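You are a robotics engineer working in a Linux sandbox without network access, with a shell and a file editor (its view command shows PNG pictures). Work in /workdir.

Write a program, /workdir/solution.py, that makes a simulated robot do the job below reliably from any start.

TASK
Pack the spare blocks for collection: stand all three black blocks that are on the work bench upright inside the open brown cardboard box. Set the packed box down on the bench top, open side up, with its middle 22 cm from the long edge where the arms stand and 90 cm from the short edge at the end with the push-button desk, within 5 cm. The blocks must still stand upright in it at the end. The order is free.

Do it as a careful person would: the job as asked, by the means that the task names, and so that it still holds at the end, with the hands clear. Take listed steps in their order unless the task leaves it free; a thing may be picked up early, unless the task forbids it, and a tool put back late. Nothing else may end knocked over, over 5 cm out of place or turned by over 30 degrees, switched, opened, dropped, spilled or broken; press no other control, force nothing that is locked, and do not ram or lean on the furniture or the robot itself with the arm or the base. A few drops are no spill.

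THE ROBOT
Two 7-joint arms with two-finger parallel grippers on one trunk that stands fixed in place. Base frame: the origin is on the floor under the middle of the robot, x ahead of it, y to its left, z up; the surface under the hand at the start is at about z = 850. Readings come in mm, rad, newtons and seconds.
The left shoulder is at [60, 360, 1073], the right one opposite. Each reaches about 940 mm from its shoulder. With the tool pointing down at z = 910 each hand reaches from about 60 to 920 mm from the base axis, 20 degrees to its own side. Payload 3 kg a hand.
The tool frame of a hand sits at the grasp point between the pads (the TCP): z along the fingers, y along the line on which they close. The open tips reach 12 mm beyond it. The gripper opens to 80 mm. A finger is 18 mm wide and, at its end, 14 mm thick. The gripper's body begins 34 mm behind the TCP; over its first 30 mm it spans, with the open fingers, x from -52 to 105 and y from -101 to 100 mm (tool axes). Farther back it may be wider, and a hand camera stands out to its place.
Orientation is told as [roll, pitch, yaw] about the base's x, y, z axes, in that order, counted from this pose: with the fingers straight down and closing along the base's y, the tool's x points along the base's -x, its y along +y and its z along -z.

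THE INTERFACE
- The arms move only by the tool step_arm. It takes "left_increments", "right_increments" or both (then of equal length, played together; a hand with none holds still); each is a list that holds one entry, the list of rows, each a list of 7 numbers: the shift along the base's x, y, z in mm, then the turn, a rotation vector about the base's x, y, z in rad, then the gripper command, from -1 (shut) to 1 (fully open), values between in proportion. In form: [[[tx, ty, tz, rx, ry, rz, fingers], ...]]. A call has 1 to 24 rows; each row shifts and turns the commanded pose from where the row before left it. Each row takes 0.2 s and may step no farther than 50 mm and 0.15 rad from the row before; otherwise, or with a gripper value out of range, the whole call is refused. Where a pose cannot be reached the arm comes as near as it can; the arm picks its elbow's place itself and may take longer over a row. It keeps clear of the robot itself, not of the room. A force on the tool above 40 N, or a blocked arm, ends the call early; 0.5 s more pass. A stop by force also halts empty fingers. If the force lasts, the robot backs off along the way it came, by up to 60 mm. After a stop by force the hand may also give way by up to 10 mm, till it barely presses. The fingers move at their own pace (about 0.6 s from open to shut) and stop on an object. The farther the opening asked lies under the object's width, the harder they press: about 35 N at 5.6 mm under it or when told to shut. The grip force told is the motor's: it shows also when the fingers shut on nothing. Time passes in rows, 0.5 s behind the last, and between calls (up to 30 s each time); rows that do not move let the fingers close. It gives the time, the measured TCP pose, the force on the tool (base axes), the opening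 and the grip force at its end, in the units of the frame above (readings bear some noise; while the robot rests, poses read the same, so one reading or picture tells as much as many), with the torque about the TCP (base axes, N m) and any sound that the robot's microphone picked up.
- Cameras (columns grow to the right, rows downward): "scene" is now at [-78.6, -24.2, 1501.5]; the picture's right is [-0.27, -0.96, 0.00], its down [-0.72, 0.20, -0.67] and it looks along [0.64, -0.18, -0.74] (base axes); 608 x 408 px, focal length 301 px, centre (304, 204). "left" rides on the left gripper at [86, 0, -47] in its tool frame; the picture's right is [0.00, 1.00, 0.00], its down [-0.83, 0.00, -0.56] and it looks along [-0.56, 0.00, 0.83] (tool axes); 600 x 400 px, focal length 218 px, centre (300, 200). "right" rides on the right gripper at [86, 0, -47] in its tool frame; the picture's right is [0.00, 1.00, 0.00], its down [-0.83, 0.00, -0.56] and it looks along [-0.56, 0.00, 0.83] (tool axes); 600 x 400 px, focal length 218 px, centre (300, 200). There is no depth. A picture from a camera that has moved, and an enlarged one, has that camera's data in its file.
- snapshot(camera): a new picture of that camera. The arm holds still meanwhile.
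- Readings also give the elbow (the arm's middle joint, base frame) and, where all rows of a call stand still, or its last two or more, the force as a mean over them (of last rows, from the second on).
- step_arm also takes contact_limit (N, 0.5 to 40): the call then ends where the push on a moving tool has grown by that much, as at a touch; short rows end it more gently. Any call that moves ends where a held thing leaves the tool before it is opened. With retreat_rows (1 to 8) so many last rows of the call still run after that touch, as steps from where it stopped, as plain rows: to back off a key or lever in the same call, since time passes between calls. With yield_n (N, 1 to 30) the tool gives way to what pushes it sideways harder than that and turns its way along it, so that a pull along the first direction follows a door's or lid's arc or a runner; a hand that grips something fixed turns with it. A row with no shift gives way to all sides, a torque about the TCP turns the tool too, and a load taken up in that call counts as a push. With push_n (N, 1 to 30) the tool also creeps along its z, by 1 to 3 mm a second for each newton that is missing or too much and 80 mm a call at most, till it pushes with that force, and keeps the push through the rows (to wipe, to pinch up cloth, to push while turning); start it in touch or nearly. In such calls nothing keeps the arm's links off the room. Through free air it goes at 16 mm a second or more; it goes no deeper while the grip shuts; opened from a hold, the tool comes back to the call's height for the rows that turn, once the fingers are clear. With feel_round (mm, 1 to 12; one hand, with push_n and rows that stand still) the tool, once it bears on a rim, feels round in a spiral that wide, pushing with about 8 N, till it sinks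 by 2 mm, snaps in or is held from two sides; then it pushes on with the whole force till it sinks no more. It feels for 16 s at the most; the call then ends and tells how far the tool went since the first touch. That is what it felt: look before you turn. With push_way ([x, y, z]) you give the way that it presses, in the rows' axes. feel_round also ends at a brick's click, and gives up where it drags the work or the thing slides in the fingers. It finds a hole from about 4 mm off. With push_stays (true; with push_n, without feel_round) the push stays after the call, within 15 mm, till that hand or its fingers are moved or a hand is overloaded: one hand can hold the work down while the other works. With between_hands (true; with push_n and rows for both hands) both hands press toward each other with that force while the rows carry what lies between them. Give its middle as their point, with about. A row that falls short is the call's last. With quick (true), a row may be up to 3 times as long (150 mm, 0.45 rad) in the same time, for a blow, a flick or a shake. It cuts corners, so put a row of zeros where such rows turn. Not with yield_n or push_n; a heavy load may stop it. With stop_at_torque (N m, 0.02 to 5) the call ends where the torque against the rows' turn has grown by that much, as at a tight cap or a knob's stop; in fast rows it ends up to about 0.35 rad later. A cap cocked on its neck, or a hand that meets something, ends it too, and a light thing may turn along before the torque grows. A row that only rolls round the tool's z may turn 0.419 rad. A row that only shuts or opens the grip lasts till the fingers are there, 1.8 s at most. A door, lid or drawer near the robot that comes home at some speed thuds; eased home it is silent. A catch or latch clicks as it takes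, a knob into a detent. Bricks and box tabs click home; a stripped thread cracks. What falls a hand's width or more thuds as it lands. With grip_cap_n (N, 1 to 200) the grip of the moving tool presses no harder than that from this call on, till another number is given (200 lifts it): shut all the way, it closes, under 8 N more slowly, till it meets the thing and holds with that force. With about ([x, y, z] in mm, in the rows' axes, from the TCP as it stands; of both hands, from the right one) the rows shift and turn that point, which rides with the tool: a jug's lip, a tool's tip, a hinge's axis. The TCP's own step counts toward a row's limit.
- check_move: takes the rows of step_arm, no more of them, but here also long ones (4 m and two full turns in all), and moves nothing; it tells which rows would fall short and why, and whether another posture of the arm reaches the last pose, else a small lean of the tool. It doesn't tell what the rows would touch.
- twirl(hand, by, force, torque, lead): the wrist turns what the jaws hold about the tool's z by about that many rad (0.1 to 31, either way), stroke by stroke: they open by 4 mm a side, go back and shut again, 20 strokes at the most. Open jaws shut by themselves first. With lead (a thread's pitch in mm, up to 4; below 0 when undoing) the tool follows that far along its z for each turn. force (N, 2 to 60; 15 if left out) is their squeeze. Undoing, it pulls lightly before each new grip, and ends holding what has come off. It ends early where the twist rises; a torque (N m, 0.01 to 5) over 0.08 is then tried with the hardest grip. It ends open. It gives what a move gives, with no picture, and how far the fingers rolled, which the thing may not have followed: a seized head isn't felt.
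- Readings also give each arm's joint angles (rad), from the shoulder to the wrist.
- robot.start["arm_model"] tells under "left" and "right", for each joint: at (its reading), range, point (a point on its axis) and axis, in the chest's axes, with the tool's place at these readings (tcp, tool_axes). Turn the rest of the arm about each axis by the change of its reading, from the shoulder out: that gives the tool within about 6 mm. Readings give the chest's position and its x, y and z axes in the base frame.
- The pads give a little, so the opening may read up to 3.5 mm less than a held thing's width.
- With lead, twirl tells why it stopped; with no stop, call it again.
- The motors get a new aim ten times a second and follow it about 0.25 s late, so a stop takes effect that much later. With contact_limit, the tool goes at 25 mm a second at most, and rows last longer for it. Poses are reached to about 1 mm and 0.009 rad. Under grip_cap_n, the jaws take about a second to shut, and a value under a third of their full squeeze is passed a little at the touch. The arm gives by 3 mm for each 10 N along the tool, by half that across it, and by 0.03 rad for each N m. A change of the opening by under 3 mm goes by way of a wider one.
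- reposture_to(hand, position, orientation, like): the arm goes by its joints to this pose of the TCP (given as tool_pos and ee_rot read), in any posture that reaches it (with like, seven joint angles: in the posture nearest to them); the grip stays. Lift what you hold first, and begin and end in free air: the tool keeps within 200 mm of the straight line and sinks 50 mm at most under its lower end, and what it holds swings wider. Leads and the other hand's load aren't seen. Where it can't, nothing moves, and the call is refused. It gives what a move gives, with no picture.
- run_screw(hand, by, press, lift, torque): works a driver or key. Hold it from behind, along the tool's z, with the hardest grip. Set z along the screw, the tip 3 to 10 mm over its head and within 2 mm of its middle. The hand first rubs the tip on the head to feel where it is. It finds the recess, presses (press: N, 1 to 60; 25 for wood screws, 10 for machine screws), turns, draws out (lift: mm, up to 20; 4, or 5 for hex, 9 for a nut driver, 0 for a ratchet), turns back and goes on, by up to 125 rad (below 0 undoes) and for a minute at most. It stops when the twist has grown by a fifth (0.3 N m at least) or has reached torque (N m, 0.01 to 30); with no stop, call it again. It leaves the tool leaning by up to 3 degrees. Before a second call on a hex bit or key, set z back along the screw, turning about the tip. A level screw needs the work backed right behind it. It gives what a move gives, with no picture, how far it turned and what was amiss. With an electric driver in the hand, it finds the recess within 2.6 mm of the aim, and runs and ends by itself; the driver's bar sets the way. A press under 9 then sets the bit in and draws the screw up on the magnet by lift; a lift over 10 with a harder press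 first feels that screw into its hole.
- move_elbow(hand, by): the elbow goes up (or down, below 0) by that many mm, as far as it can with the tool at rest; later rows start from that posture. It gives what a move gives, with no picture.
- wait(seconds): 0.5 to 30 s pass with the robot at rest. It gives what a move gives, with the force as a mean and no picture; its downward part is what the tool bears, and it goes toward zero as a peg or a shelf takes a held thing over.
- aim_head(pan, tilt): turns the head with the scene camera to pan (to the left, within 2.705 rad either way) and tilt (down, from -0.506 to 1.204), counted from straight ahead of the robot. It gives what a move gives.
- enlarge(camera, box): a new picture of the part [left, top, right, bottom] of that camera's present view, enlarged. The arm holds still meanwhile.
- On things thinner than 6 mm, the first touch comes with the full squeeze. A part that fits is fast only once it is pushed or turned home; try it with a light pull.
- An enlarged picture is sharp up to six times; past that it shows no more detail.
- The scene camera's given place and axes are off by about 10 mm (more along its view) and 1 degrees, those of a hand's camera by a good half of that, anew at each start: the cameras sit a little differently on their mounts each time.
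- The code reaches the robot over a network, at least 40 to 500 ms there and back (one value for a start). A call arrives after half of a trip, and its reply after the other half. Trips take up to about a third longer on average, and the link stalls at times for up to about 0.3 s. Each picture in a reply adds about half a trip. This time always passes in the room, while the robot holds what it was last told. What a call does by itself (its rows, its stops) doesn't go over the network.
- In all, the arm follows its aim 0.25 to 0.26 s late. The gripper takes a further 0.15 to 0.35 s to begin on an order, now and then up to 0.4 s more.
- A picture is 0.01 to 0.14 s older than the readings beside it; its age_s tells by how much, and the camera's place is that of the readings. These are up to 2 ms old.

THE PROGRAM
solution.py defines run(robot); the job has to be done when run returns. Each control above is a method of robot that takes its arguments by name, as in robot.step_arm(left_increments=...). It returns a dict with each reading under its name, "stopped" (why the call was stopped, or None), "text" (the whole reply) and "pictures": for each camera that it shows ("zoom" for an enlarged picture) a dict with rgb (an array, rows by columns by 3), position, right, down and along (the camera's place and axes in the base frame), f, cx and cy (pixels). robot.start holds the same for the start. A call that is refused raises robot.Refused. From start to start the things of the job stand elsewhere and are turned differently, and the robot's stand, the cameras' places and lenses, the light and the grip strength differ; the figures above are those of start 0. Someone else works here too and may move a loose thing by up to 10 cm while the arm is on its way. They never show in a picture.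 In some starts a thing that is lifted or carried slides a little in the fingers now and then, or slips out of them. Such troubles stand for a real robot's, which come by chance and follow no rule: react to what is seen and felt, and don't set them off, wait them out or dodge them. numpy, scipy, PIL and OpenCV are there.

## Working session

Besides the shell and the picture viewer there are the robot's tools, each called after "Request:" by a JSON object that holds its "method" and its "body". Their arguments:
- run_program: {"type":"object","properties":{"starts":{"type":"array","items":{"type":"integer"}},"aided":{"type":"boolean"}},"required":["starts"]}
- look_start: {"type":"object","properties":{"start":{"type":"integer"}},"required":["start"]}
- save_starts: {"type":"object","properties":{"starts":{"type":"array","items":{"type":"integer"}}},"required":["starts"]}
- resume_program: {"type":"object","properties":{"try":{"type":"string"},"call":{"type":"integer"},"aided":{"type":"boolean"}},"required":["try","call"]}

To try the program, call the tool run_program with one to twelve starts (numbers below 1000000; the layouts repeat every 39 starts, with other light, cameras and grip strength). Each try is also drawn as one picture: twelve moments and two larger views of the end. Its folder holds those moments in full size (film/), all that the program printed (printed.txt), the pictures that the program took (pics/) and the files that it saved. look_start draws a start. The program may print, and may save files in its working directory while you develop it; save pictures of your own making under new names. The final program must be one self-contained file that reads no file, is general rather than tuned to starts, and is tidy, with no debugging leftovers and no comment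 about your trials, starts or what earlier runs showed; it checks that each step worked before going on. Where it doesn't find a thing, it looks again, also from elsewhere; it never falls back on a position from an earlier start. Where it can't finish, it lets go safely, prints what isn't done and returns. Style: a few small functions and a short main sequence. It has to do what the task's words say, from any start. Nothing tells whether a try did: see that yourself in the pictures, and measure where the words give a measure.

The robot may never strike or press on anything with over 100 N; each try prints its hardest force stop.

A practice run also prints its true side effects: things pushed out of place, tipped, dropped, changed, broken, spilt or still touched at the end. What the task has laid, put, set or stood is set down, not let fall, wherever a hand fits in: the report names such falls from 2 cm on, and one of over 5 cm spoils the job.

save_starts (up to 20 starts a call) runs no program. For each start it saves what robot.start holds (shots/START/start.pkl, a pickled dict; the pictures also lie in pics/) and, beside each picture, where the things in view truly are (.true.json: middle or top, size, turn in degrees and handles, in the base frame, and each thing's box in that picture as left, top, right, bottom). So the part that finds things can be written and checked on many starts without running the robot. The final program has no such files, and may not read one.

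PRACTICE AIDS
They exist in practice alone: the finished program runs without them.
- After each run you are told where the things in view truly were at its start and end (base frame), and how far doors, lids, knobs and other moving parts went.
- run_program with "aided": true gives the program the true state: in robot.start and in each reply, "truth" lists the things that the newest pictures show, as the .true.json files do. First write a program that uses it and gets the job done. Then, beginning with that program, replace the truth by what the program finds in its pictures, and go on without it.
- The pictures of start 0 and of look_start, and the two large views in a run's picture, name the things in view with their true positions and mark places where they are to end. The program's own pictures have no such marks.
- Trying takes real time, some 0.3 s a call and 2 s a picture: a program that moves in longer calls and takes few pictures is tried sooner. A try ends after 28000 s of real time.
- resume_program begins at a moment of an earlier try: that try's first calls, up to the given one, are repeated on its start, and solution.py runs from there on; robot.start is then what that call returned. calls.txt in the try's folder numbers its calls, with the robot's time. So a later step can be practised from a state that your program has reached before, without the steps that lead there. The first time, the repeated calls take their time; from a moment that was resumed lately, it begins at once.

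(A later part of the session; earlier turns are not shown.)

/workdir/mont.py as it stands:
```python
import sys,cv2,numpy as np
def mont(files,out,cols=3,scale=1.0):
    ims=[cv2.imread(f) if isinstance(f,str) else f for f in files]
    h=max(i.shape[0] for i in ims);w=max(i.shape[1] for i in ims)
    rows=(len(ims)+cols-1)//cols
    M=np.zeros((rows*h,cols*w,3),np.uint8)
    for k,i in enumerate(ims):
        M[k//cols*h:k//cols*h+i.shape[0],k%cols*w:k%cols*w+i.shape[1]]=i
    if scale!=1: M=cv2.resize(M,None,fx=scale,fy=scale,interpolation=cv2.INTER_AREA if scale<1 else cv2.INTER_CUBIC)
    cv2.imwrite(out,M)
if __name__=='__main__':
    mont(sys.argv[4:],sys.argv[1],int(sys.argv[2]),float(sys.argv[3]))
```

View /workdir/v/m.png

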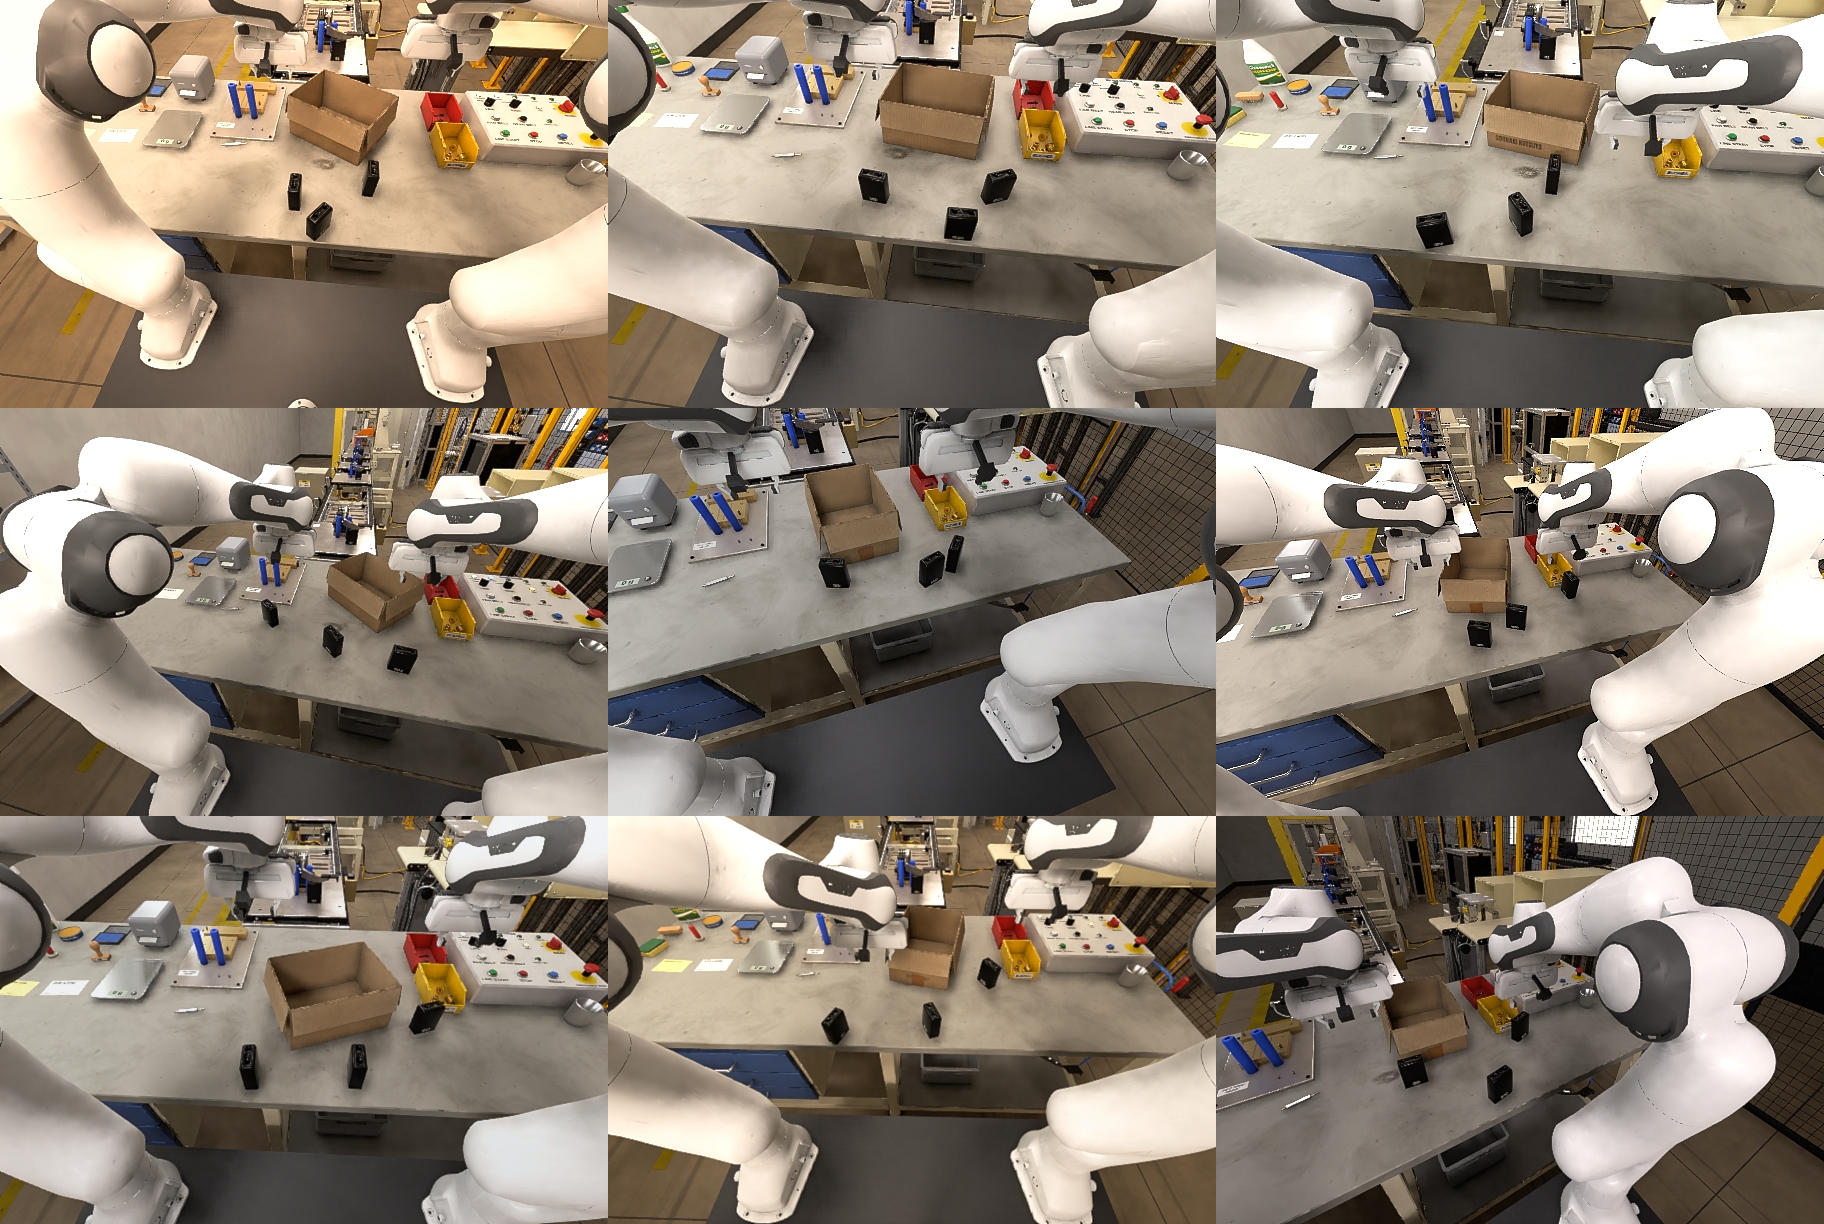

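```bash
cd /workdir; cat > lib0.py <<'E'
import numpy as np, pickle
from scipy.spatial.transform import Rotation as Rot
DOWN=np.diag([-1.,1,-1])
def rot(yaw=0,pitch=0): return (Rot.from_euler('z',yaw)*Rot.from_euler('y',pitch)).as_matrix()@DOWN
class Bot:
    def __init__(s,robot):
        s.r=robot; s.last=robot.start; s.grip={'left':1,'right':1}; s.log=[]
    def pose(s,h): return np.array(s.last[h+'_tool_pos']),Rot.from_euler('xyz',s.last[h+'_ee_rot']).as_matrix()@DOWN
    def call(s,name,**k):
        r=getattr(s.r,name)(**k)
        if 'left_tool_pos' in r: s.last=r
        return r
    def rows(s,h,p,R,step,n=None):
        p0,R0=s.pose(h); d=np.array(p,float)-p0; w=Rot.from_matrix((R0 if R is None else R)@R0.T).as_rotvec()
        n=n or int(max(1,np.ceil(np.linalg.norm(d)/step),np.ceil(np.linalg.norm(w)/0.14)))
        return [[*(d/n),*(w/n),s.grip[h]]]*n
    def move(s,h,p,R=None,step=40,**k):
        rows=s.rows(h,p,R,step)
        for i in range(0,len(rows),24):
            r=s.call('step_arm',**{h+'_increments':[[list(map(float,x)) for x in rows[i:i+24]]]},**k)
            if r['stopped']: print('STOP',r['stopped']);break
        print(h,np.round(p),'->',r[h+'_tool_pos'],r[h+'_ee_rot'],r[h+'_force'],r[h+'_joint angles'],list(r['pictures']))
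        return r
    def jaws(s,h,g,n=4,**k):
        s.grip[h]=g
        r=s.call('step_arm',**{h+'_increments':[[[0,0,0,0,0,0,g]]*n]},**k); print('jaws',r[h+'_gripper_width'],r[h+'_finger_force'],r[h+'_force']); return r
    def snap(s,c):
        r=s.call('snapshot',camera=c); s.log.append((c,r['pictures'][c],r.get('truth'))); return r
    def zoom(s,c,box):
        r=s.call('enlarge',camera=c,box=box); s.log.append((c,r['pictures']['zoom'],r.get('truth'))); return r
E
cat lib0.py > solution.py; cat >> solution.py <<'E'
def run(robot):
    b=Bot(robot)
    print(robot.start['truth'][:2])
    r=b.move('right',[450,-560,1200],rot(0)); print(r['text'])
    b.move('left',[450,500,1200],rot(0))
    r=b.call('aim_head',pan=0.0,tilt=0.75); print(r['text'], list(r['pictures']))
    r=b.zoom('scene',[230,70,380,190]); print(r['text'])
    b.zoom('scene',[260,220,360,300])
    b.move('left',[377,217,1020],rot(np.radians(18)))
    b.snap('left'); b.zoom('left',[200,100,400,300])
    b.move('left',[377,217,932],rot(np.radians(18)))
    r=b.call('wait',seconds=1); print(r['text'])
    b.jaws('left',-1)
    b.move('left',[377,217,1120])
    r=b.call('wait',seconds=1); print(r['text'])
    b.snap('left')
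    b.move('left',[450,100,1120],rot(np.radians(0)))
    b.move('right',[450,-200,1080],rot(np.radians(90),-0.8))
    b.snap('right'); b.zoom('right',[150,50,450,300])
    b.move('left',[450,100,1120],rot(np.radians(90)))
    b.snap('right'); b.zoom('right',[150,50,450,300])
    b.move('left',[450,100,1160],rot(np.radians(90),0.7))
    b.zoom('right',[150,50,450,300])
    pickle.dump(b.log,open('log.pkl','wb'))
E
```

```text
(no output)
```

Request:
{"method": "run_program", "body": {"starts": [0], "aided": true}}

```text
start 0: the program ran to its end; ended at 29 s after 23 calls; force stops 0; side effects: block tipped; block is still touched; picture: runs/003_start0/film.png
truly, at the start (base frame, mm): black block middle [377.0, 217.0, 898.0], turned 18.0 degrees; ship carton top [751.0, 17.0, 856.0], turned -148.0 degrees; black block middle [335.0, -4.0, 898.0], turned 124.0 degrees; black block middle [428.0, -347.0, 898.0], turned 17.0 degrees; open cardboard box middle [748.0, 18.0, 930.0], turned -148.0 degrees; work bench top [710.0, 150.0, 850.0], turned -90.0 degrees; pivot bush middle [652.0, -392.0, 863.0], turned -90.0 degrees; plug gauge middle [626.0, 416.0, 856.0], turned -78.0 degrees; pivot bush middle [678.0, -408.0, 863.0], turned -50.0 degrees; pivot bush middle [648.0, -422.0, 863.0], turned -70.0 degrees; parts bin middle [710.0, -420.0, 885.0], turned -90.0 degrees; pivot bush middle [677.0, -453.0, 864.0], turned -76.0 degrees; pivot bush middle [724.0, -439.0, 864.0], turned 34.0 degrees; line start button middle [725.0, -575.0, 943.0], slid to -0.0 (shut 0.0, open 4.0)
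truly, at the end (base frame, mm): black block middle [450.0, 78.0, 1133.0], turned 90.0 degrees; black block middle [335.0, -4.0, 898.0], turned 124.0 degrees; black block middle [428.0, -347.0, 898.0], turned 17.0 degrees; open cardboard box middle [748.0, 18.0, 930.0], turned -148.0 degrees; work bench top [710.0, 150.0, 850.0], turned -90.0 degrees; parts bin middle [710.0, -420.0, 885.0], turned -90.0 degrees
truly, parts that move: line start button slides from 0 (shut) to 4 (open) mm: -0 at the start, -0 to -0 on the way, -0 at the end; stop button slides from 0 (shut) to 4 (open) mm: -0 at the start, -0 to -0 on the way, -0 at the end; far belt button slides from 0 (shut) to 4 (open) mm: -0 at the start, -0 to -0 on the way, -0 at the end; parts scale tare button slides from 0 (shut) to 2 (open) mm: -0 at the start, -0 to -0 on the way, -0 at the end
3] []
left [377 217 932] -> [377.0, 216.9, 933.1] [-0.002, 0.002, 0.314] [-0.1, -1.4, -0.2] [0.176, -0.38, 0.281, 2.862, 0.173, 0.653, 0.614] []
time_s: 12.8
left_tool_pos: [376.8, 217.2, 933.2]
left_ee_rot: [-0.002, 0.0, 0.314]
left_force: [0.7, -0.5, -0.6]
left_mean force: [-0.04, -0.27, 0.02]
left_ft_torque: [-0.03, -0.02, 0.0]
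left_gripper_width: 80.0
left_finger_force: 0.0
left_joint angles: [0.176, -0.382, 0.279, 2.864, 0.173, 0.653, 0.614]
left_elbow: [11.6, 345.0, 1395.2]
right_tool_pos: [450.7, -560.6, 1200.4]
right_ee_rot: [0.0, 0.0, 0.0]
right_force: [-0.6, 0.3, -0.4]
right_mean force: [0.05, -0.13, 0.0]
right_ft_torque: [0.0, 0.01, 0.02]
right_gripper_width: 79.9
right_finger_force: 0.1
right_joint angles: [-0.098, -0.407, -0.312, 2.136, -0.124, 1.395, -0.363]
right_elbow: [4.3, -378.5, 1392.8]
chest position: [-0.0, 0.0, 1073.2]
chest axes: [[1.0, 0.0, 0.0], [0.0, 1.0, 0.0], [0.0, 0.0, 1.0]]
head pan, tilt: [-0.002, 0.75]
jaws 35.6 35.1 [-0.2, -0.5, 0.2]
left [ 377  217 1120] -> [377.0, 218.2, 1119.3] [0.0, 0.002, 0.314] [-0.3, 0.0, -3.6] [0.194, -0.679, 0.19, 2.564, 0.127, 1.251, 0.616] []
time_s: 18.1
left_tool_pos: [377.1, 218.0, 1119.8]
left_ee_rot: [-0.002, 0.0, 0.314]
left_force: [-1.0, 0.6, -3.7]
left_mean force: [-0.09, 0.14, -3.21]
left_ft_torque: [0.01, -0.01, 0.0]
left_gripper_width: 35.6
left_finger_force: 34.6
left_joint angles: [0.194, -0.681, 0.19, 2.564, 0.127, 1.251, 0.616]
left_elbow: [-74.6, 370.4, 1371.5]
right_tool_pos: [450.7, -560.5, 1200.4]
right_ee_rot: [0.0, 0.0, 0.0]
right_force: [-0.7, -0.4, -0.1]
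right_mean force: [0.22, 0.04, -0.05]
right_ft_torque: [0.01, -0.01, 0.01]
right_gripper_width: 79.9
right_finger_force: 0.1
right_joint angles: [-0.098, -0.407, -0.312, 2.136, -0.124, 1.395, -0.363]
right_elbow: [4.3, -378.5, 1392.8]
chest position: [-0.0, 0.0, 1073.2]
chest axes: [[1.0, 0.0, 0.0], [0.0, 1.0, 0.0], [0.0, 0.0, 1.0]]
head pan, tilt: [-0.002, 0.75]
left [ 450  100 1120] -> [449.9, 99.7, 1118.8] [0.007, 0.0, -0.003] [0.0, 0.4, -3.5] [0.264, -0.281, 0.302, 2.238, 0.084, 1.178, 0.518] []
right [ 450 -200 1080] -> [449.2, -200.8, 1079.5] [-0.005, -0.802, 1.574] [-0.6, -0.8, 0.6] [0.798, -0.541, -0.628, 2.628, 0.634, 0.876, -1.754] []
left [ 450  100 1120] -> [450.1, 99.5, 1121.1] [-0.007, 0.003, 1.564] [0.0, 0.3, -3.3] [0.066, -0.314, 0.476, 2.241, 0.154, 1.178, 2.028] []
left [ 450  100 1160] -> [450.0, 99.3, 1160.2] [-0.002, 0.695, 1.571] [-0.1, -0.1, -3.8] [0.197, -0.44, 0.169, 2.403, 0.846, 1.065, 1.543] []
```

```bash
cd /workdir; ls runs/003_start0 runs/003_start0/pics; cat runs/003_start0/calls.txt | cut -c1-150; head -c 3500 runs/003_start0/printed.txt; python3 mont.py v/m.png 3 1 $(ls runs/003_start0/pics/*.png | grep -v /000_)
```

```text
runs/003_start0:
calls.txt
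film
film.png
log.pkl
pics
printed.txt
solution.py

runs/003_start0/pics:
000_left.json
000_left.png
000_right.json
000_right.png
000_scene.json
000_scene.png
005_zoom.json
005_zoom.png
006_zoom.json
006_zoom.png
008_left.json
008_left.png
009_zoom.json
009_zoom.png
017_left.json
017_left.png
021_right.json
021_right.png
022_zoom.json
022_zoom.png
024_right.json
024_right.png
025_zoom.json
025_zoom.png
028_zoom.json
028_zoom.png
1 2.6 s step_arm
2 5.1 s step_arm
3 6.4 s aim_head
4 6.6 s enlarge
5 6.8 s enlarge
6 9.4 s step_arm
7 9.6 s snapshot
8 9.8 s enlarge
9 11.2 s step_arm
10 12.8 s wait
11 14.8 s step_arm
12 16.5 s step_arm
13 18.1 s wait
14 18.3 s snapshot
15 19.8 s step_arm
16 23.1 s step_arm
17 23.2 s snapshot
18 23.4 s enlarge
19 26.6 s step_arm
20 26.7 s snapshot
21 27.0 s enlarge
22 28.7 s step_arm
23 28.9 s enlarge
[{'name': 'black block', 'centre': [377.0, 217.0, 898.0], 'size': [72.0, 36.0, 96.0], 'yaw': 18.0, 'tilt': 0, 'foot_top_z': [850.0, 946.0]}, {'name': 'ship carton', 'top': [751.0, 17.0, 856.0], 'size': [301.0, 221.0], 'yaw': -148.0}]
right [ 450 -560 1200] -> [450.7, -561.2, 1200.6] [0.004, 0.0, 0.002] [0.9, 0.3, 0.3] [-0.096, -0.405, -0.314, 2.136, -0.12, 1.395, -0.368] []
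time_s: 2.6
left_tool_pos: [500.1, 183.6, 1101.3]
left_ee_rot: [0.0, 0.0, 0.0]
left_force: [0.2, -0.3, -0.8]
left_ft_torque: [0.0, -0.01, -0.03]
left_gripper_width: 80.0
left_finger_force: 0.0
left_joint angles: [0.248, -0.244, 0.124, 2.26, 0.033, 1.126, 0.354]
left_elbow: [59.5, 347.9, 1396.9]
right_tool_pos: [450.7, -561.2, 1200.6]
right_ee_rot: [0.004, 0.0, 0.002]
right_force: [0.9, 0.3, 0.3]
right_ft_torque: [-0.04, 0.09, -0.02]
right_gripper_width: 79.9
right_finger_force: 0.0
right_joint angles: [-0.096, -0.405, -0.314, 2.136, -0.12, 1.395, -0.368]
right_elbow: [3.1, -381.7, 1393.1]
right joints allow a turn about the tool's z of: [2.618, -4.189]
chest position: [0.1, 0.2, 1073.2]
chest axes: [[1.0, -0.0001, -0.0001], [0.0001, 1.0, -0.0001], [0.0001, 0.0001, 1.0]]
head pan, tilt: [-0.276, 0.84]
left [ 450  500 1200] -> [449.5, 501.4, 1201.9] [-0.004, -0.002, -0.002] [-0.3, -0.3, -1.2] [0.002, -0.482, -0.281, 2.199, -0.127, 1.408, -0.23] []
time_s: 6.4
left_tool_pos: [449.7, 501.1, 1201.5]
left_ee_rot: [0.0, 0.0, 0.0]
left_force: [0.0, 0.5, 0.4]
left_ft_torque: [-0.01, -0.01, -0.02]
left_gripper_width: 80.0
left_finger_force: 0.0
left_joint angles: [0.002, -0.482, -0.279, 2.199, -0.129, 1.408, -0.227]
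left_elbow: [-13.7, 382.4, 1392.8]
right_tool_pos: [451.0, -560.7, 1200.4]
right_ee_rot: [0.0, 0.0, 0.0]
right_force: [-0.2, -0.1, -0.5]
right_ft_torque: [-0.01, 0.01, 0.0]
right_gripper_width: 79.9
right_finger_force: 0.1
right_joint angles: [-0.096, -0.405, -0.312, 2.136, -0.124, 1.395, -0.365]
right_elbow: [3.9, -381.2, 1393.7]
chest position: [-0.0, 0.0, 1073.2]
chest axes: [[1.0, 0.0, 0.0], [0.0, 1.0, 0.0], [0.0, 0.0, 1.0]]
head pan, tilt: [-0.002, 0.75] []
3.40 times; it has an f, cx and cy of its own
left [ 377  217 1020] -> [376.6, 215.8, 1017.5] [-0.002, -0.002, 0.316] [-0.1, 0.0, -0.9] [0.187, -0.581, 0.246, 2.765, 0.164, 0.948, 0.613] []
left [377 217 932] -> [377.0, 216.9, 933.1] [-0.002, 0.002, 0.314] [-0.1, -1.4, -0.2] [0.176, -0.38, 0.281, 2.862, 0.173, 0.653, 0.614] []
time_s: 12.8
left_tool_pos: [376.8, 217.2, 933.2]
left_ee_rot: [-0.002, 0.0, 0.314]
left_force: [0.7, -0.5, -0.6]
left_mean force: [-0.04, -0.27, 0.02]
left_ft_torque: [-0.03, -0.02, 0.0]
left_gripper_width: 80.0
left_finger_force: 0.0
left_joint angles: [0.176, -0.382, 0.279, 2.864, 0.173, 0.653, 0.614]
left_elbow: [11.6, 345.0, 1395.2]
right_tool_pos: [450.7, -560.6, 1200.4]
right_ee_rot: [0.0, 0.0, 0.0]
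right_force: [-0.6, 0.3, -0.4]
right_mean force: [0.05, -0.13, 0.0]
right_ft_torque: [0.0, 0.01, 0.02]
right_gripper_width: 79.9
right_finger_force: 0.1
right_joint angles: [-0.098, -0.407, -0.312, 2.136, -0.124, 1.395, -0.363]
right_elbow: [4.3, -378.5, 1392.8]
chest position: [-0.0, 0.0, 1073.2]
chest axes: [[1.0, 0.0, 0.0], [0.0, 1.0, 0.0], [0.0, 0.0, 1.0]]
head pan, tilt: [-0.002, 0.75]
jaws 35.6 35.1 [-0.2, -0.5, 0.2]
left [ 377  217 1120] -> [377.0, 218.2, 1119.3] [0.0, 0.002, 0.314] [-0.3, 0.0, -3.6] [0.194, -0.679, 0.19, 2.564, 0.127, 1.251, 0.616] []
time_s: 18.1
left_tool_pos: [377.1, 218.0, 1119.8]
left_ee_rot: [-0.002, 0.0, 0.314]
left_force: [-1.0, 0.6, -3.7]
left_mean 
```

View /workdir/v/m.png

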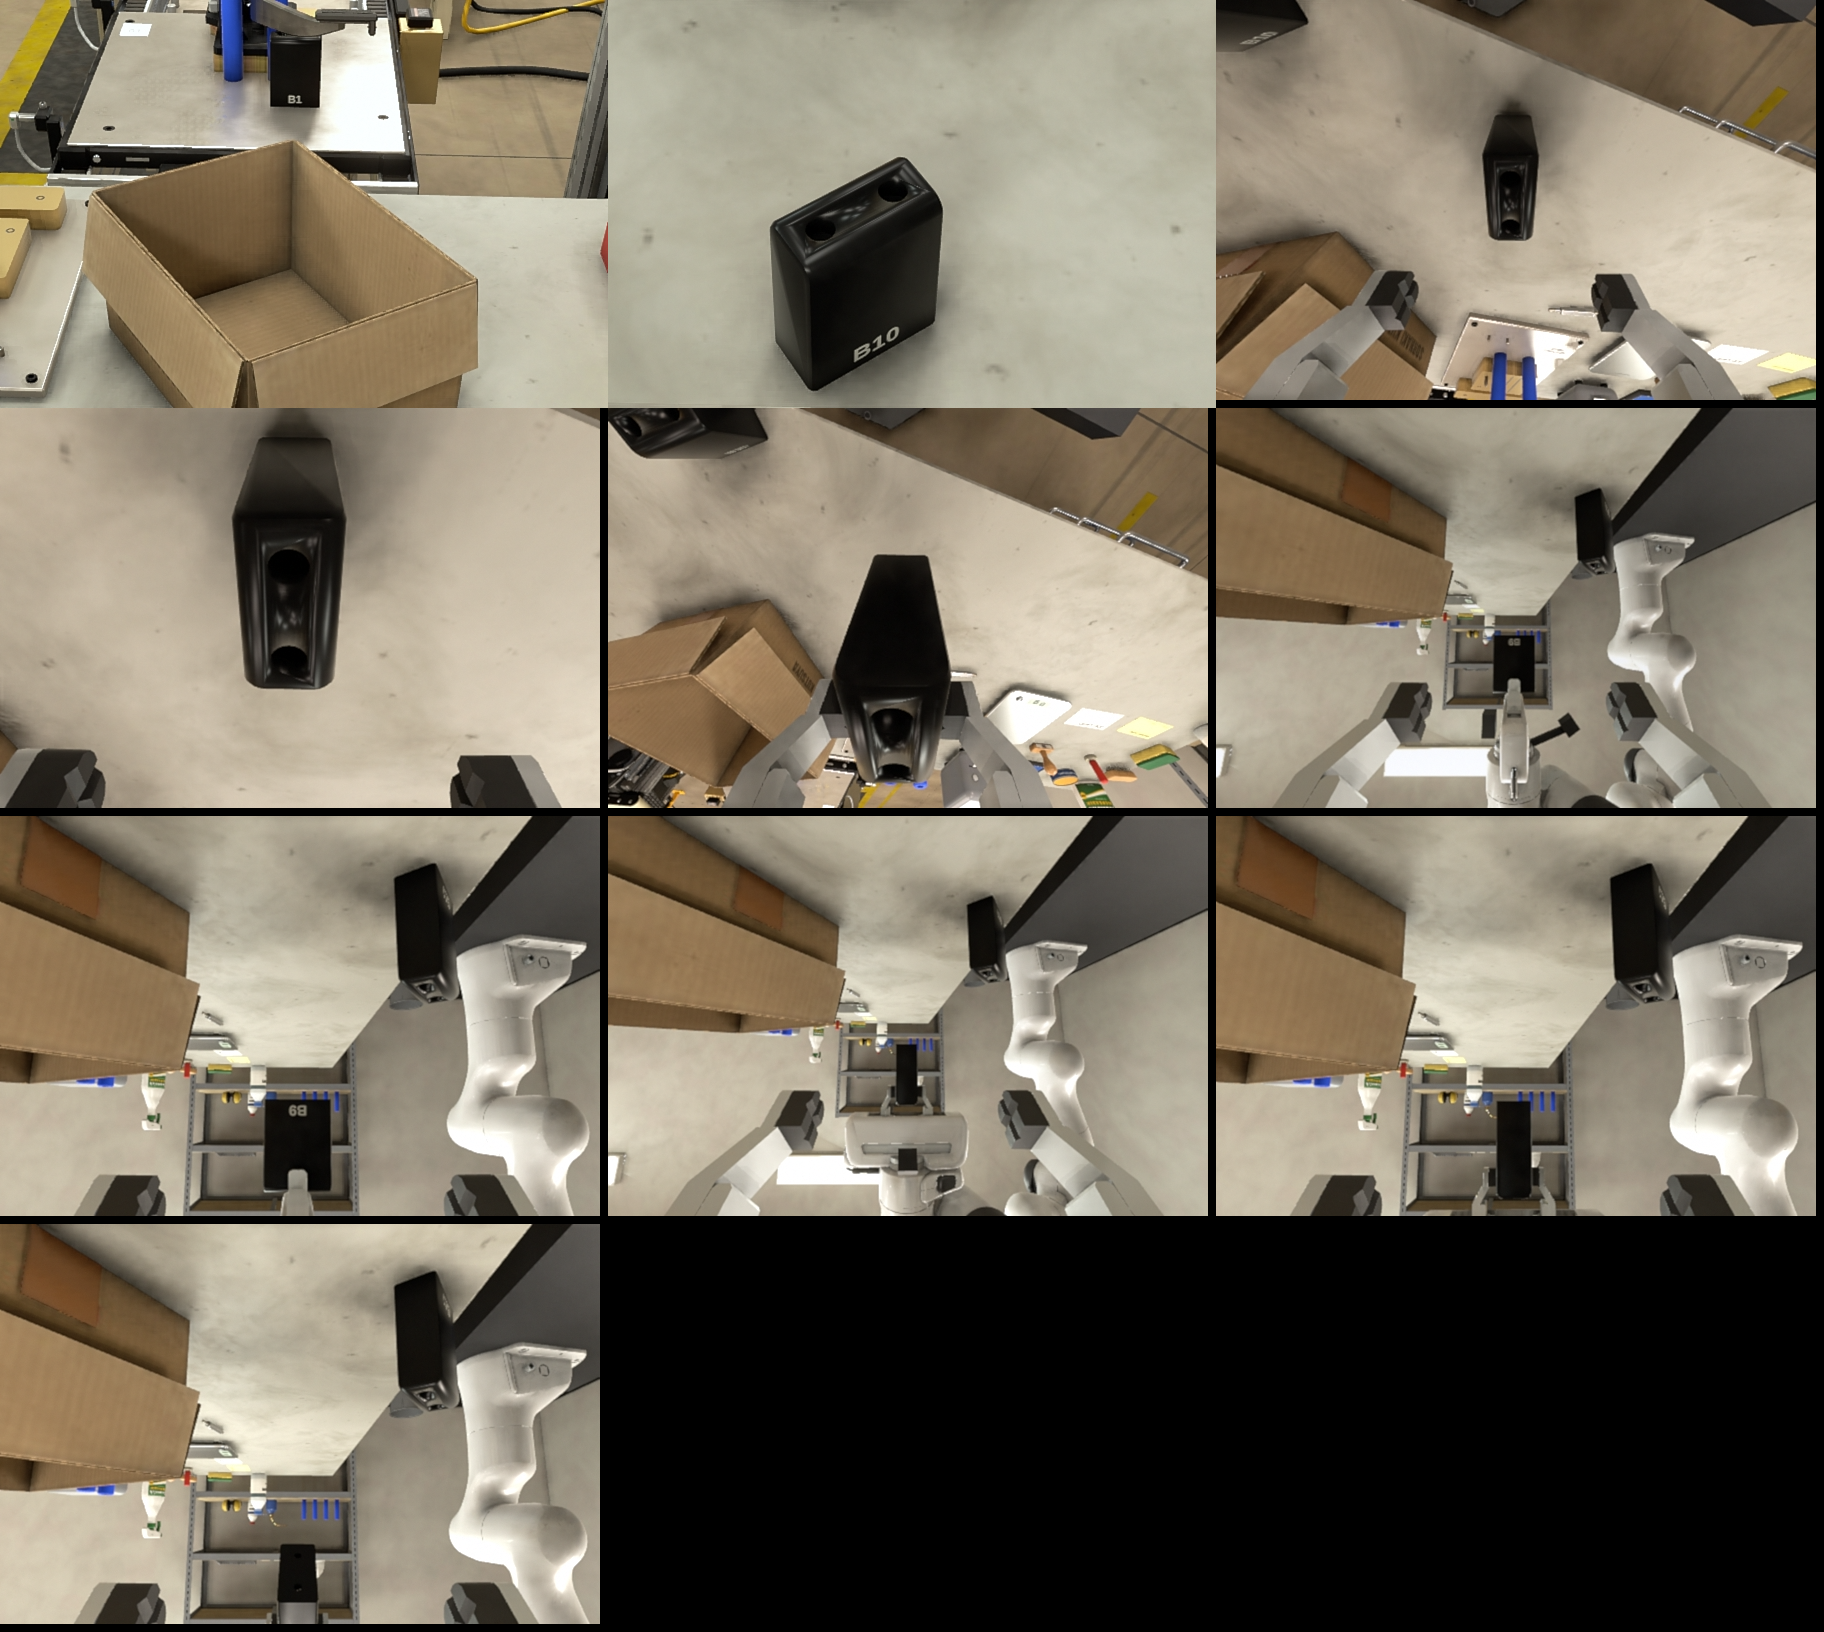

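```bash
cd /workdir; cat > lib1.py <<'E'
import numpy as np, pickle
from scipy.spatial.transform import Rotation as Rot
DOWN=np.diag([-1.,1,-1])
SIDE={'left':1,'right':-1}
def axes(e): return Rot.from_euler('xyz',e).as_matrix()@DOWN
def unwrap(h,p,yaw):
    mid=np.arctan2(p[1]-360*SIDE[h],p[0]-60)-0.785*SIDE[h]
    return mid+(yaw-mid+np.pi)%(2*np.pi)-np.pi
class Bot:
    def __init__(s,robot):
        s.r=robot; s.last=robot.start; s.grip={'left':1,'right':1}; s.log=[]
    def pose(s,h):
        p=np.array(s.last[h+'_tool_pos']); e=np.array(s.last[h+'_ee_rot']); e[2]=unwrap(h,p,e[2]); return np.r_[p,e]
    def call(s,name,**k):
        r=getattr(s.r,name)(**k)
        if 'left_tool_pos' in r: s.last=r
        return r
    def move(s,goals,step=40,**k):
        legs={}
        for h,g in goals.items():
            g=np.array([g[0],g[1],g[2],0,g[4] if len(g)>4 else 0,unwrap(h,g,g[3])],float); legs[h]=(s.pose(h),g)
        n=int(np.ceil(max(max(np.linalg.norm(b[:3]-a[:3])/step,np.linalg.norm(b[3:]-a[3:])/0.14,1) for a,b in legs.values())))
        w=np.r_[0.5,np.ones(n-1),0.5,0]; t=np.r_[0,np.cumsum(w)]/n
        rows={}
        for h,(a,b) in legs.items():
            P=a+t[:,None]*(b-a); R=Rot.from_euler('xyz',P[:,3:])
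            rows[h]=np.c_[np.diff(P[:,:3],axis=0),(R[1:]*R[:-1].inv()).as_rotvec(),np.full(len(w),s.grip[h])].tolist()
        for i in range(0,len(w),24):
            r=s.call('step_arm',**{h+'_increments':[v[i:i+24]] for h,v in rows.items()},**k)
            if r['stopped']: print('STOP',r['stopped']);break
        for h in goals: print(h,np.round(legs[h][1],2),'->',r[h+'_tool_pos'],r[h+'_ee_rot'],r[h+'_force'],r[h+'_ft_torque'],r[h+'_gripper_width'],r[h+'_joint angles'])
        extra=[l for l in r['text'].split('\n') if not l.startswith(('left_','right_','chest','head','time_s'))]
        if extra: print('   ',extra)
        return r
    def jaws(s,h,g,n=1,**k):
        s.grip[h]=g
        r=s.call('step_arm',**{h+'_increments':[[[0,0,0,0,0,0,g]]*n]},**k); print('jaws',r[h+'_gripper_width'],r[h+'_finger_force'],r[h+'_force']); return r
    def snap(s,c,tag=''):
        r=s.call('snapshot',camera=c); s.log.append(dict(cam=c,tag=tag,pic=r['pictures'][c],truth=r.get('truth'),pose=s.pose(c) if c!='scene' else None)); return r
    def zoom(s,c,box,tag=''):
        r=s.call('enlarge',camera=c,box=box); s.log.append(dict(cam=c,tag=tag,pic=r['pictures']['zoom'],truth=r.get('truth'),pose=s.pose(c) if c!='scene' else None)); return r
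E
cat lib1.py > solution.py; cat >> solution.py <<'E'
def thing(r,name): return [t for t in r['truth'] if t['name']==name]
def run(robot):
    b=Bot(robot)
    box=thing(robot.start,'open cardboard box')[0]
    b.move({h:[*b.pose(h)[:2],1200,0] for h in SIDE})
    for x,y,z,yaw,pitch in [(420,230,1200,0,0.35),(500,330,1150,0.9,0.3),(480,420,1200,-0.8,0.5),(470,300,1150,-1.9,0.1),(430,700,1200,0.5,0.3)]:
        b.move({h:[x,y*s,z,yaw*s,pitch] for h,s in SIDE.items()})
        for h in SIDE: b.snap(h,'survey')
    b.call('aim_head',pan=0.0,tilt=0.8); b.snap('scene','survey')
    c=np.array(box['centre']); a=np.radians(box['yaw'])
    n=np.array([-np.sin(a),np.cos(a),0]); 
    if n[0]>0: n=-n
    h='left' if (c+116*n)[1]>0 else 'right'
    b.move({h:[c[0]-100,c[1],1180,0,0.2]}); b.snap(h,'box')
    b.move({h:[c[0]-120,c[1],1120,0.5*SIDE[h],0.]}); b.snap(h,'box')
    g=c+116*n; yaw=np.arctan2(n[1],n[0])-np.pi/2
    b.move({h:[g[0],g[1],1050,yaw]}); b.snap(h,'box')
    b.move({h:[g[0],g[1],988,yaw]},contact_limit=10)
    b.jaws(h,-1); r=b.snap(h,'grip'); print(thing(r,'open cardboard box'))
    for z in (998,1010,1040):
        b.move({h:[g[0],g[1],z,yaw]},step=10)
        r=b.call('wait',seconds=1); print(r[h+'_mean force'],r[h+'_ft_torque'],r[h+'_gripper_width'])
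        r=b.snap('scene','lift'); print(thing(r,'open cardboard box'))
    b.move({h:[g[0],g[1],988,yaw]},step=10)
    b.jaws(h,1)
    b.move({h:[g[0],g[1],1100,yaw]}); b.snap(h,'box')
    pickle.dump(b.log,open('log.pkl','wb'))
E
```

```text
(no output)
```

Request:
{"method": "run_program", "body": {"starts": [0,24], "aided": true}}

```text
start 0: the program ran to its end; ended at 52 s after 40 calls; force stops 0; side effects: none; picture: runs/004_start0/film.png
truly, at the start (base frame, mm): black block middle [377.0, 217.0, 898.0], turned 18.0 degrees; ship carton top [751.0, 17.0, 856.0], turned -148.0 degrees; black block middle [335.0, -4.0, 898.0], turned 124.0 degrees; black block middle [428.0, -347.0, 898.0], turned 17.0 degrees; open cardboard box middle [748.0, 18.0, 930.0], turned -148.0 degrees; work bench top [710.0, 150.0, 850.0], turned -90.0 degrees; pivot bush middle [652.0, -392.0, 863.0], turned -90.0 degrees; plug gauge middle [626.0, 416.0, 856.0], turned -78.0 degrees; pivot bush middle [678.0, -408.0, 863.0], turned -50.0 degrees; pivot bush middle [648.0, -422.0, 863.0], turned -70.0 degrees; parts bin middle [710.0, -420.0, 885.0], turned -90.0 degrees; pivot bush middle [677.0, -453.0, 864.0], turned -76.0 degrees; pivot bush middle [724.0, -439.0, 864.0], turned 34.0 degrees; line start button middle [725.0, -575.0, 943.0], slid to -0.0 (shut 0.0, open 4.0)
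truly, at the end (base frame, mm): black block middle [377.0, 217.0, 898.0], turned 18.0 degrees; ship carton top [750.0, 16.0, 856.0], turned -148.0 degrees; black block middle [335.0, -4.0, 898.0], turned 124.0 degrees; black block middle [428.0, -347.0, 898.0], turned 17.0 degrees; open cardboard box middle [746.0, 17.0, 930.0], turned -148.0 degrees; work bench top [710.0, 150.0, 850.0], turned -90.0 degrees; oil cup middle [610.0, -820.0, 885.0], turned -90.0 degrees; stop button middle [725.0, -670.0, 943.0], slid to -0.0 (shut 0.0, open 4.0); plug gauge middle [626.0, 416.0, 856.0], turned -78.0 degrees; reset button middle [725.0, -765.0, 943.0], slid to -0.0 (shut 0.0, open 4.0); line start button middle [725.0, -575.0, 943.0], slid to -0.0 (shut 0.0, open 4.0); emergency stop button middle [725.0, -862.0, 965.0], slid to 0.0 (shut 0.0, open 7.0)
truly, parts that move: line start button slides from 0 (shut) to 4 (open) mm: -0 at the start, -0 to -0 on the way, -0 at the end; parts scale tare button slides from 0 (shut) to 2 (open) mm: -0 at the start, -0 to -0 on the way, -0 at the end; far belt button slides from 0 (shut) to 4 (open) mm: -0 at the start, -0 to -0 on the way, -0 at the end; stop button slides from 0 (shut) to 4 (open) mm: -0 at the start, -0 to -0 on the way, -0 at the end; emergency stop button slides from 0 (shut) to 7 (open) mm: 0 at the start, 0 to 0 on the way, 0 at the end; reset button slides from 0 (shut) to 4 (open) mm: -0 at the start, -0 to -0 on the way, -0 at the end
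.1637e+02 9.8800e+02 0.0000e+00 0.0000e+00 5.6000e-01] -> [686.8, 116.9, 988.3] [0.003, -0.002, 0.557] [0.7, 0.4, -0.9] [0.01, -0.01, 0.03] 80.0 [0.37, 0.452, 0.002, 1.656, -0.005, 1.033, 0.93]
    ["left joints allow a turn about the tool's z of: [5.061, -1.222]"]
jaws 14.4 34.7 [-0.9, -0.6, 0.7]
[{'name': 'open cardboard box', 'centre': [748.0, 18.0, 930.0], 'size': [348.0, 267.0, 160.0], 'yaw': -148.0, 'tilt': 0, 'foot_top_z': [850.0, 1010.0]}]
left [6.8653e+02 1.1637e+02 9.9800e+02 0.0000e+00 0.0000e+00 5.6000e-01] -> [686.5, 116.3, 997.4] [0.0, -0.005, 0.556] [0.2, -1.1, -1.5] [0.19, 0.11, -0.01] 14.4 [0.372, 0.44, 0.002, 1.651, -0.005, 1.045, 0.932]
    ["left joints allow a turn about the tool's z of: [5.061, -1.222]"]
[0.09, 0.16, -1.56] [0.17, 0.14, 0.0] 14.4
[{'name': 'open cardboard box', 'centre': [747.0, 18.0, 941.0], 'size': [348.0, 267.0, 160.0], 'yaw': -148.0, 'tilt': 1, 'foot_top_z': [860.0, 1023.0]}]
left [6.8653e+02 1.1637e+02 1.0100e+03 0.0000e+00 0.0000e+00 5.6000e-01] -> [687.1, 116.2, 1010.1] [-0.003, -0.002, 0.557] [0.7, 0.4, -2.1] [0.17, 0.12, 0.01] 14.4 [0.368, 0.429, 0.003, 1.634, -0.002, 1.075, 0.929]
    ["left joints allow a turn about the tool's z of: [5.061, -1.222]"]
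[0.21, 0.1, -1.77] [0.16, 0.13, -0.01] 14.4
[{'name': 'open cardboard box', 'centre': [748.0, 17.0, 953.0], 'size': [348.0, 267.0, 160.0], 'yaw': -148.0, 'tilt': 1, 'foot_top_z': [872.0, 1035.0]}]
left [6.8653e+02 1.1637e+02 1.0400e+03 0.0000e+00 0.0000e+00 5.6000e-01] -> [686.3, 116.5, 1039.7] [-0.003, -0.002, 0.557] [0.4, 0.4, -1.4] [0.13, 0.12, -0.01] 14.4 [0.368, 0.403, 0.003, 1.597, -0.002, 1.138, 0.929]
    ["left joints allow a turn about the tool's z of: [5.061, -1.222]"]
[-0.11, -0.02, -1.73] [0.2, 0.1, -0.05] 14.4
[{'name': 'open cardboard box', 'centre': [747.0, 17.0, 983.0], 'size': [348.0, 267.0, 160.0], 'yaw': -148.0, 'tilt': 1, 'foot_top_z': [901.0, 1065.0]}]
left [6.8653e+02 1.1637e+02 9.8800e+02 0.0000e+00 0.0000e+00 5.6000e-01] -> [686.2, 115.7, 988.7] [0.007, 0.002, 0.557] [0.0, 0.5, -1.8] [0.25, 0.07, 0.04] 14.4 [0.37, 0.456, 0.002, 1.649, -0.003, 1.045, 0.932]
    ["left joints allow a turn about the tool's z of: [5.061, -1.222]"]
jaws 79.6 0.0 [0.1, 0.3, -1.4]
left [6.8653e+02 1.1637e+02 1.1000e+03 0.0000e+00 0.0000e+00 5.6000e-01] -> [686.6, 116.5, 1099.4] [0.002, 0.0, 0.566] [0.0, -0.2, -0.2] [0.01, -0.02, 0.0] 79.6 [0.368, 0.377, 0.003, 1.482, -0.002, 1.285, 0.937]
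    ["left joints allow a turn about the tool's z of: [4.712, -1.222]"]

start 24: the program ran to its end; ended at 50 s after 40 calls; force stops 0; side effects: none; picture: runs/004_start24/film.png
truly, at the start (base frame, mm): black block middle [411.0, 139.0, 898.0], turned 33.0 degrees; black block middle [369.0, 47.0, 898.0], turned 138.0 degrees; black block middle [328.0, -187.0, 898.0], turned -91.0 degrees; open cardboard box middle [679.0, -78.0, 930.0], turned -67.0 degrees; work bench top [710.0, 150.0, 850.0], turned -90.0 degrees; pivot bush middle [652.0, -392.0, 863.0], turned -90.0 degrees; pivot bush middle [648.0, -422.0, 863.0], turned -70.0 degrees; pivot bush middle [678.0, -408.0, 863.0], turned -50.0 degrees; pivot bush middle [677.0, -453.0, 864.0], turned -76.0 degrees; pivot bush middle [722.0, -384.0, 864.0], turned -131.0 degrees; parts bin middle [710.0, -420.0, 885.0], turned -90.0 degrees; pivot bush middle [724.0, -439.0, 864.0], turned 34.0 degrees; line start button middle [725.0, -575.0, 943.0], slid to -0.0 (shut 0.0, open 4.0); plug gauge middle [626.0, 427.0, 856.0], turned -78.0 degrees; far belt button middle [815.0, -575.0, 943.0], slid to -0.0 (shut 0.0, open 4.0); stop button middle [725.0, -670.0, 943.0], slid to -0.0 (shut 0.0, open 4.0)
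truly, at the end (base frame, mm): black block middle [411.0, 139.0, 898.0], turned 33.0 degrees; ship carton top [682.0, -76.0, 856.0], turned -67.0 degrees; black block middle [369.0, 47.0, 898.0], turned 138.0 degrees; black block middle [328.0, -187.0, 898.0], turned -91.0 degrees; open cardboard box middle [680.0, -79.0, 930.0], turned -67.0 degrees; work bench top [710.0, 150.0, 850.0], turned -90.0 degrees; parts bin middle [710.0, -420.0, 885.0], turned -90.0 degrees; parts scale tare button middle [644.0, 585.0, 869.0], slid to -0.0 (shut 0.0, open 2.0); pivot bush middle [677.0, -453.0, 864.0], turned -76.0 degrees; pivot bush middle [724.0, -439.0, 864.0], turned 34.0 degrees
truly, parts that move: line start button slides from 0 (shut) to 4 (open) mm: -0 at the start, -0 to -0 on the way, -0 at the end; far belt button slides from 0 (shut) to 4 (open) mm: -0 at the start, -0 to -0 on the way, -0 at the end; stop button slides from 0 (shut) to 4 (open) mm: -0 at the start, -0 to -0 on the way, -0 at the end; parts scale tare button slides from 0 (shut) to 2 (open) mm: -0 at the start, -0 to -0 on the way, -0 at the end; emergency stop button slides from 0 (shut) to 7 (open) mm: 0 at the start, 0 to 0 on the way, 0 at the end; reset button slides from 0 (shut) to 4 (open) mm: -0 at the start, -0 to -0 on the way, -0 at the end
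"right joints allow a turn about the tool's z of: [3.491, -2.094]"]
right [ 572.22 -123.32  988.      0.      0.      1.97] -> [572.2, -122.5, 988.9] [0.0, -0.002, 1.97] [0.2, -0.4, 0.1] [0.0, -0.02, 0.02] 80.0 [0.171, 0.147, 0.271, 2.112, -0.049, 0.888, -1.503]
    ["right joints allow a turn about the tool's z of: [3.491, -2.094]"]
jaws 13.8 44.4 [-0.6, 0.0, 0.2]
[{'name': 'open cardboard box', 'centre': [679.0, -78.0, 931.0], 'size': [348.0, 267.0, 160.0], 'yaw': -67.0, 'tilt': 0, 'foot_top_z': [850.0, 1011.0]}]
right [ 572.22 -123.32  998.      0.      0.      1.97] -> [572.2, -123.6, 997.0] [0.006, 0.002, 1.972] [1.4, -0.5, -1.4] [-0.08, 0.23, 0.03] 13.8 [0.169, 0.138, 0.271, 2.1, -0.049, 0.915, -1.504]
    ["right joints allow a turn about the tool's z of: [3.491, -2.094]"]
[0.05, 0.06, -1.82] [-0.06, 0.17, 0.02] 13.8
[{'name': 'open cardboard box', 'centre': [680.0, -79.0, 940.0], 'size': [348.0, 267.0, 160.0], 'yaw': -67.0, 'tilt': 1, 'foot_top_z': [857.0, 1023.0]}]
right [ 572.22 -123.32 1010.      0.      0.      1.97] -> [572.0, -124.0, 1010.3] [-0.004, 0.0, 1.972] [-0.1, 0.0, -1.5] [-0.1, 0.18, -0.02] 13.8 [0.168, 0.113, 0.271, 2.094, -0.038, 0.934, -1.513]
    ["right joints allow a turn about the tool's z of: [3.491, -2.094]"]
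[-0.36, -0.15, -1.55] [-0.07, 0.23, 0.03] 13.8
[{'name': 'open cardboard box', 'centre': [679.0, -80.0, 953.0], 'size': [348.0, 267.0, 160.0], 'yaw': -67.0, 'tilt': 1, 'foot_top_z': [871.0, 1036.0]}]
right [ 572.22 -123.32 1040.      0.      0.      1.97] -> [572.5, -122.8, 1040.2] [0.002, 0.0, 1.972] [0.8, -0.5, -1.7] [-0.08, 0.21, -0.02] 13.8 [0.166, 0.084, 0.274, 2.049, -0.028, 1.014, -1.52]
    ["right joints allow a turn about the tool's z of: [3.491, -2.094]"]
[0.24, -0.04, -1.6] [-0.11, 0.18, 0.0] 13.8
[{'name': 'open cardboard box', 'centre': [680.0, -79.0, 982.0], 'size': [348.0, 267.0, 160.0], 'yaw': -67.0, 'tilt': 1, 'foot_top_z': [900.0, 1064.0]}]
right [ 572.22 -123.32  988.      0.      0.      1.97] -> [572.5, -123.4, 989.2] [0.002, 0.0, 1.972] [-0.4, 0.1, 2.9] [0.08, 0.31, 0.16] 13.8 [0.169, 0.148, 0.271, 2.108, -0.051, 0.894, -1.504]
    ["right joints allow a turn about the tool's z of: [3.491, -2.094]"]
jaws 79.9 0.1 [0.4, -0.3, -0.2]
right [ 572.22 -123.32 1100.      0.      0.      1.97] -> [572.8, -122.3, 1098.8] [0.0, 0.002, 1.974] [-0.8, -0.3, 0.2] [0.0, -0.04, -0.01] 79.9 [0.164, 0.033, 0.274, 1.957, -0.012, 1.152, -1.531]
    ["right joints allow a turn about the tool's z of: [3.491, -2.094]"]
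```

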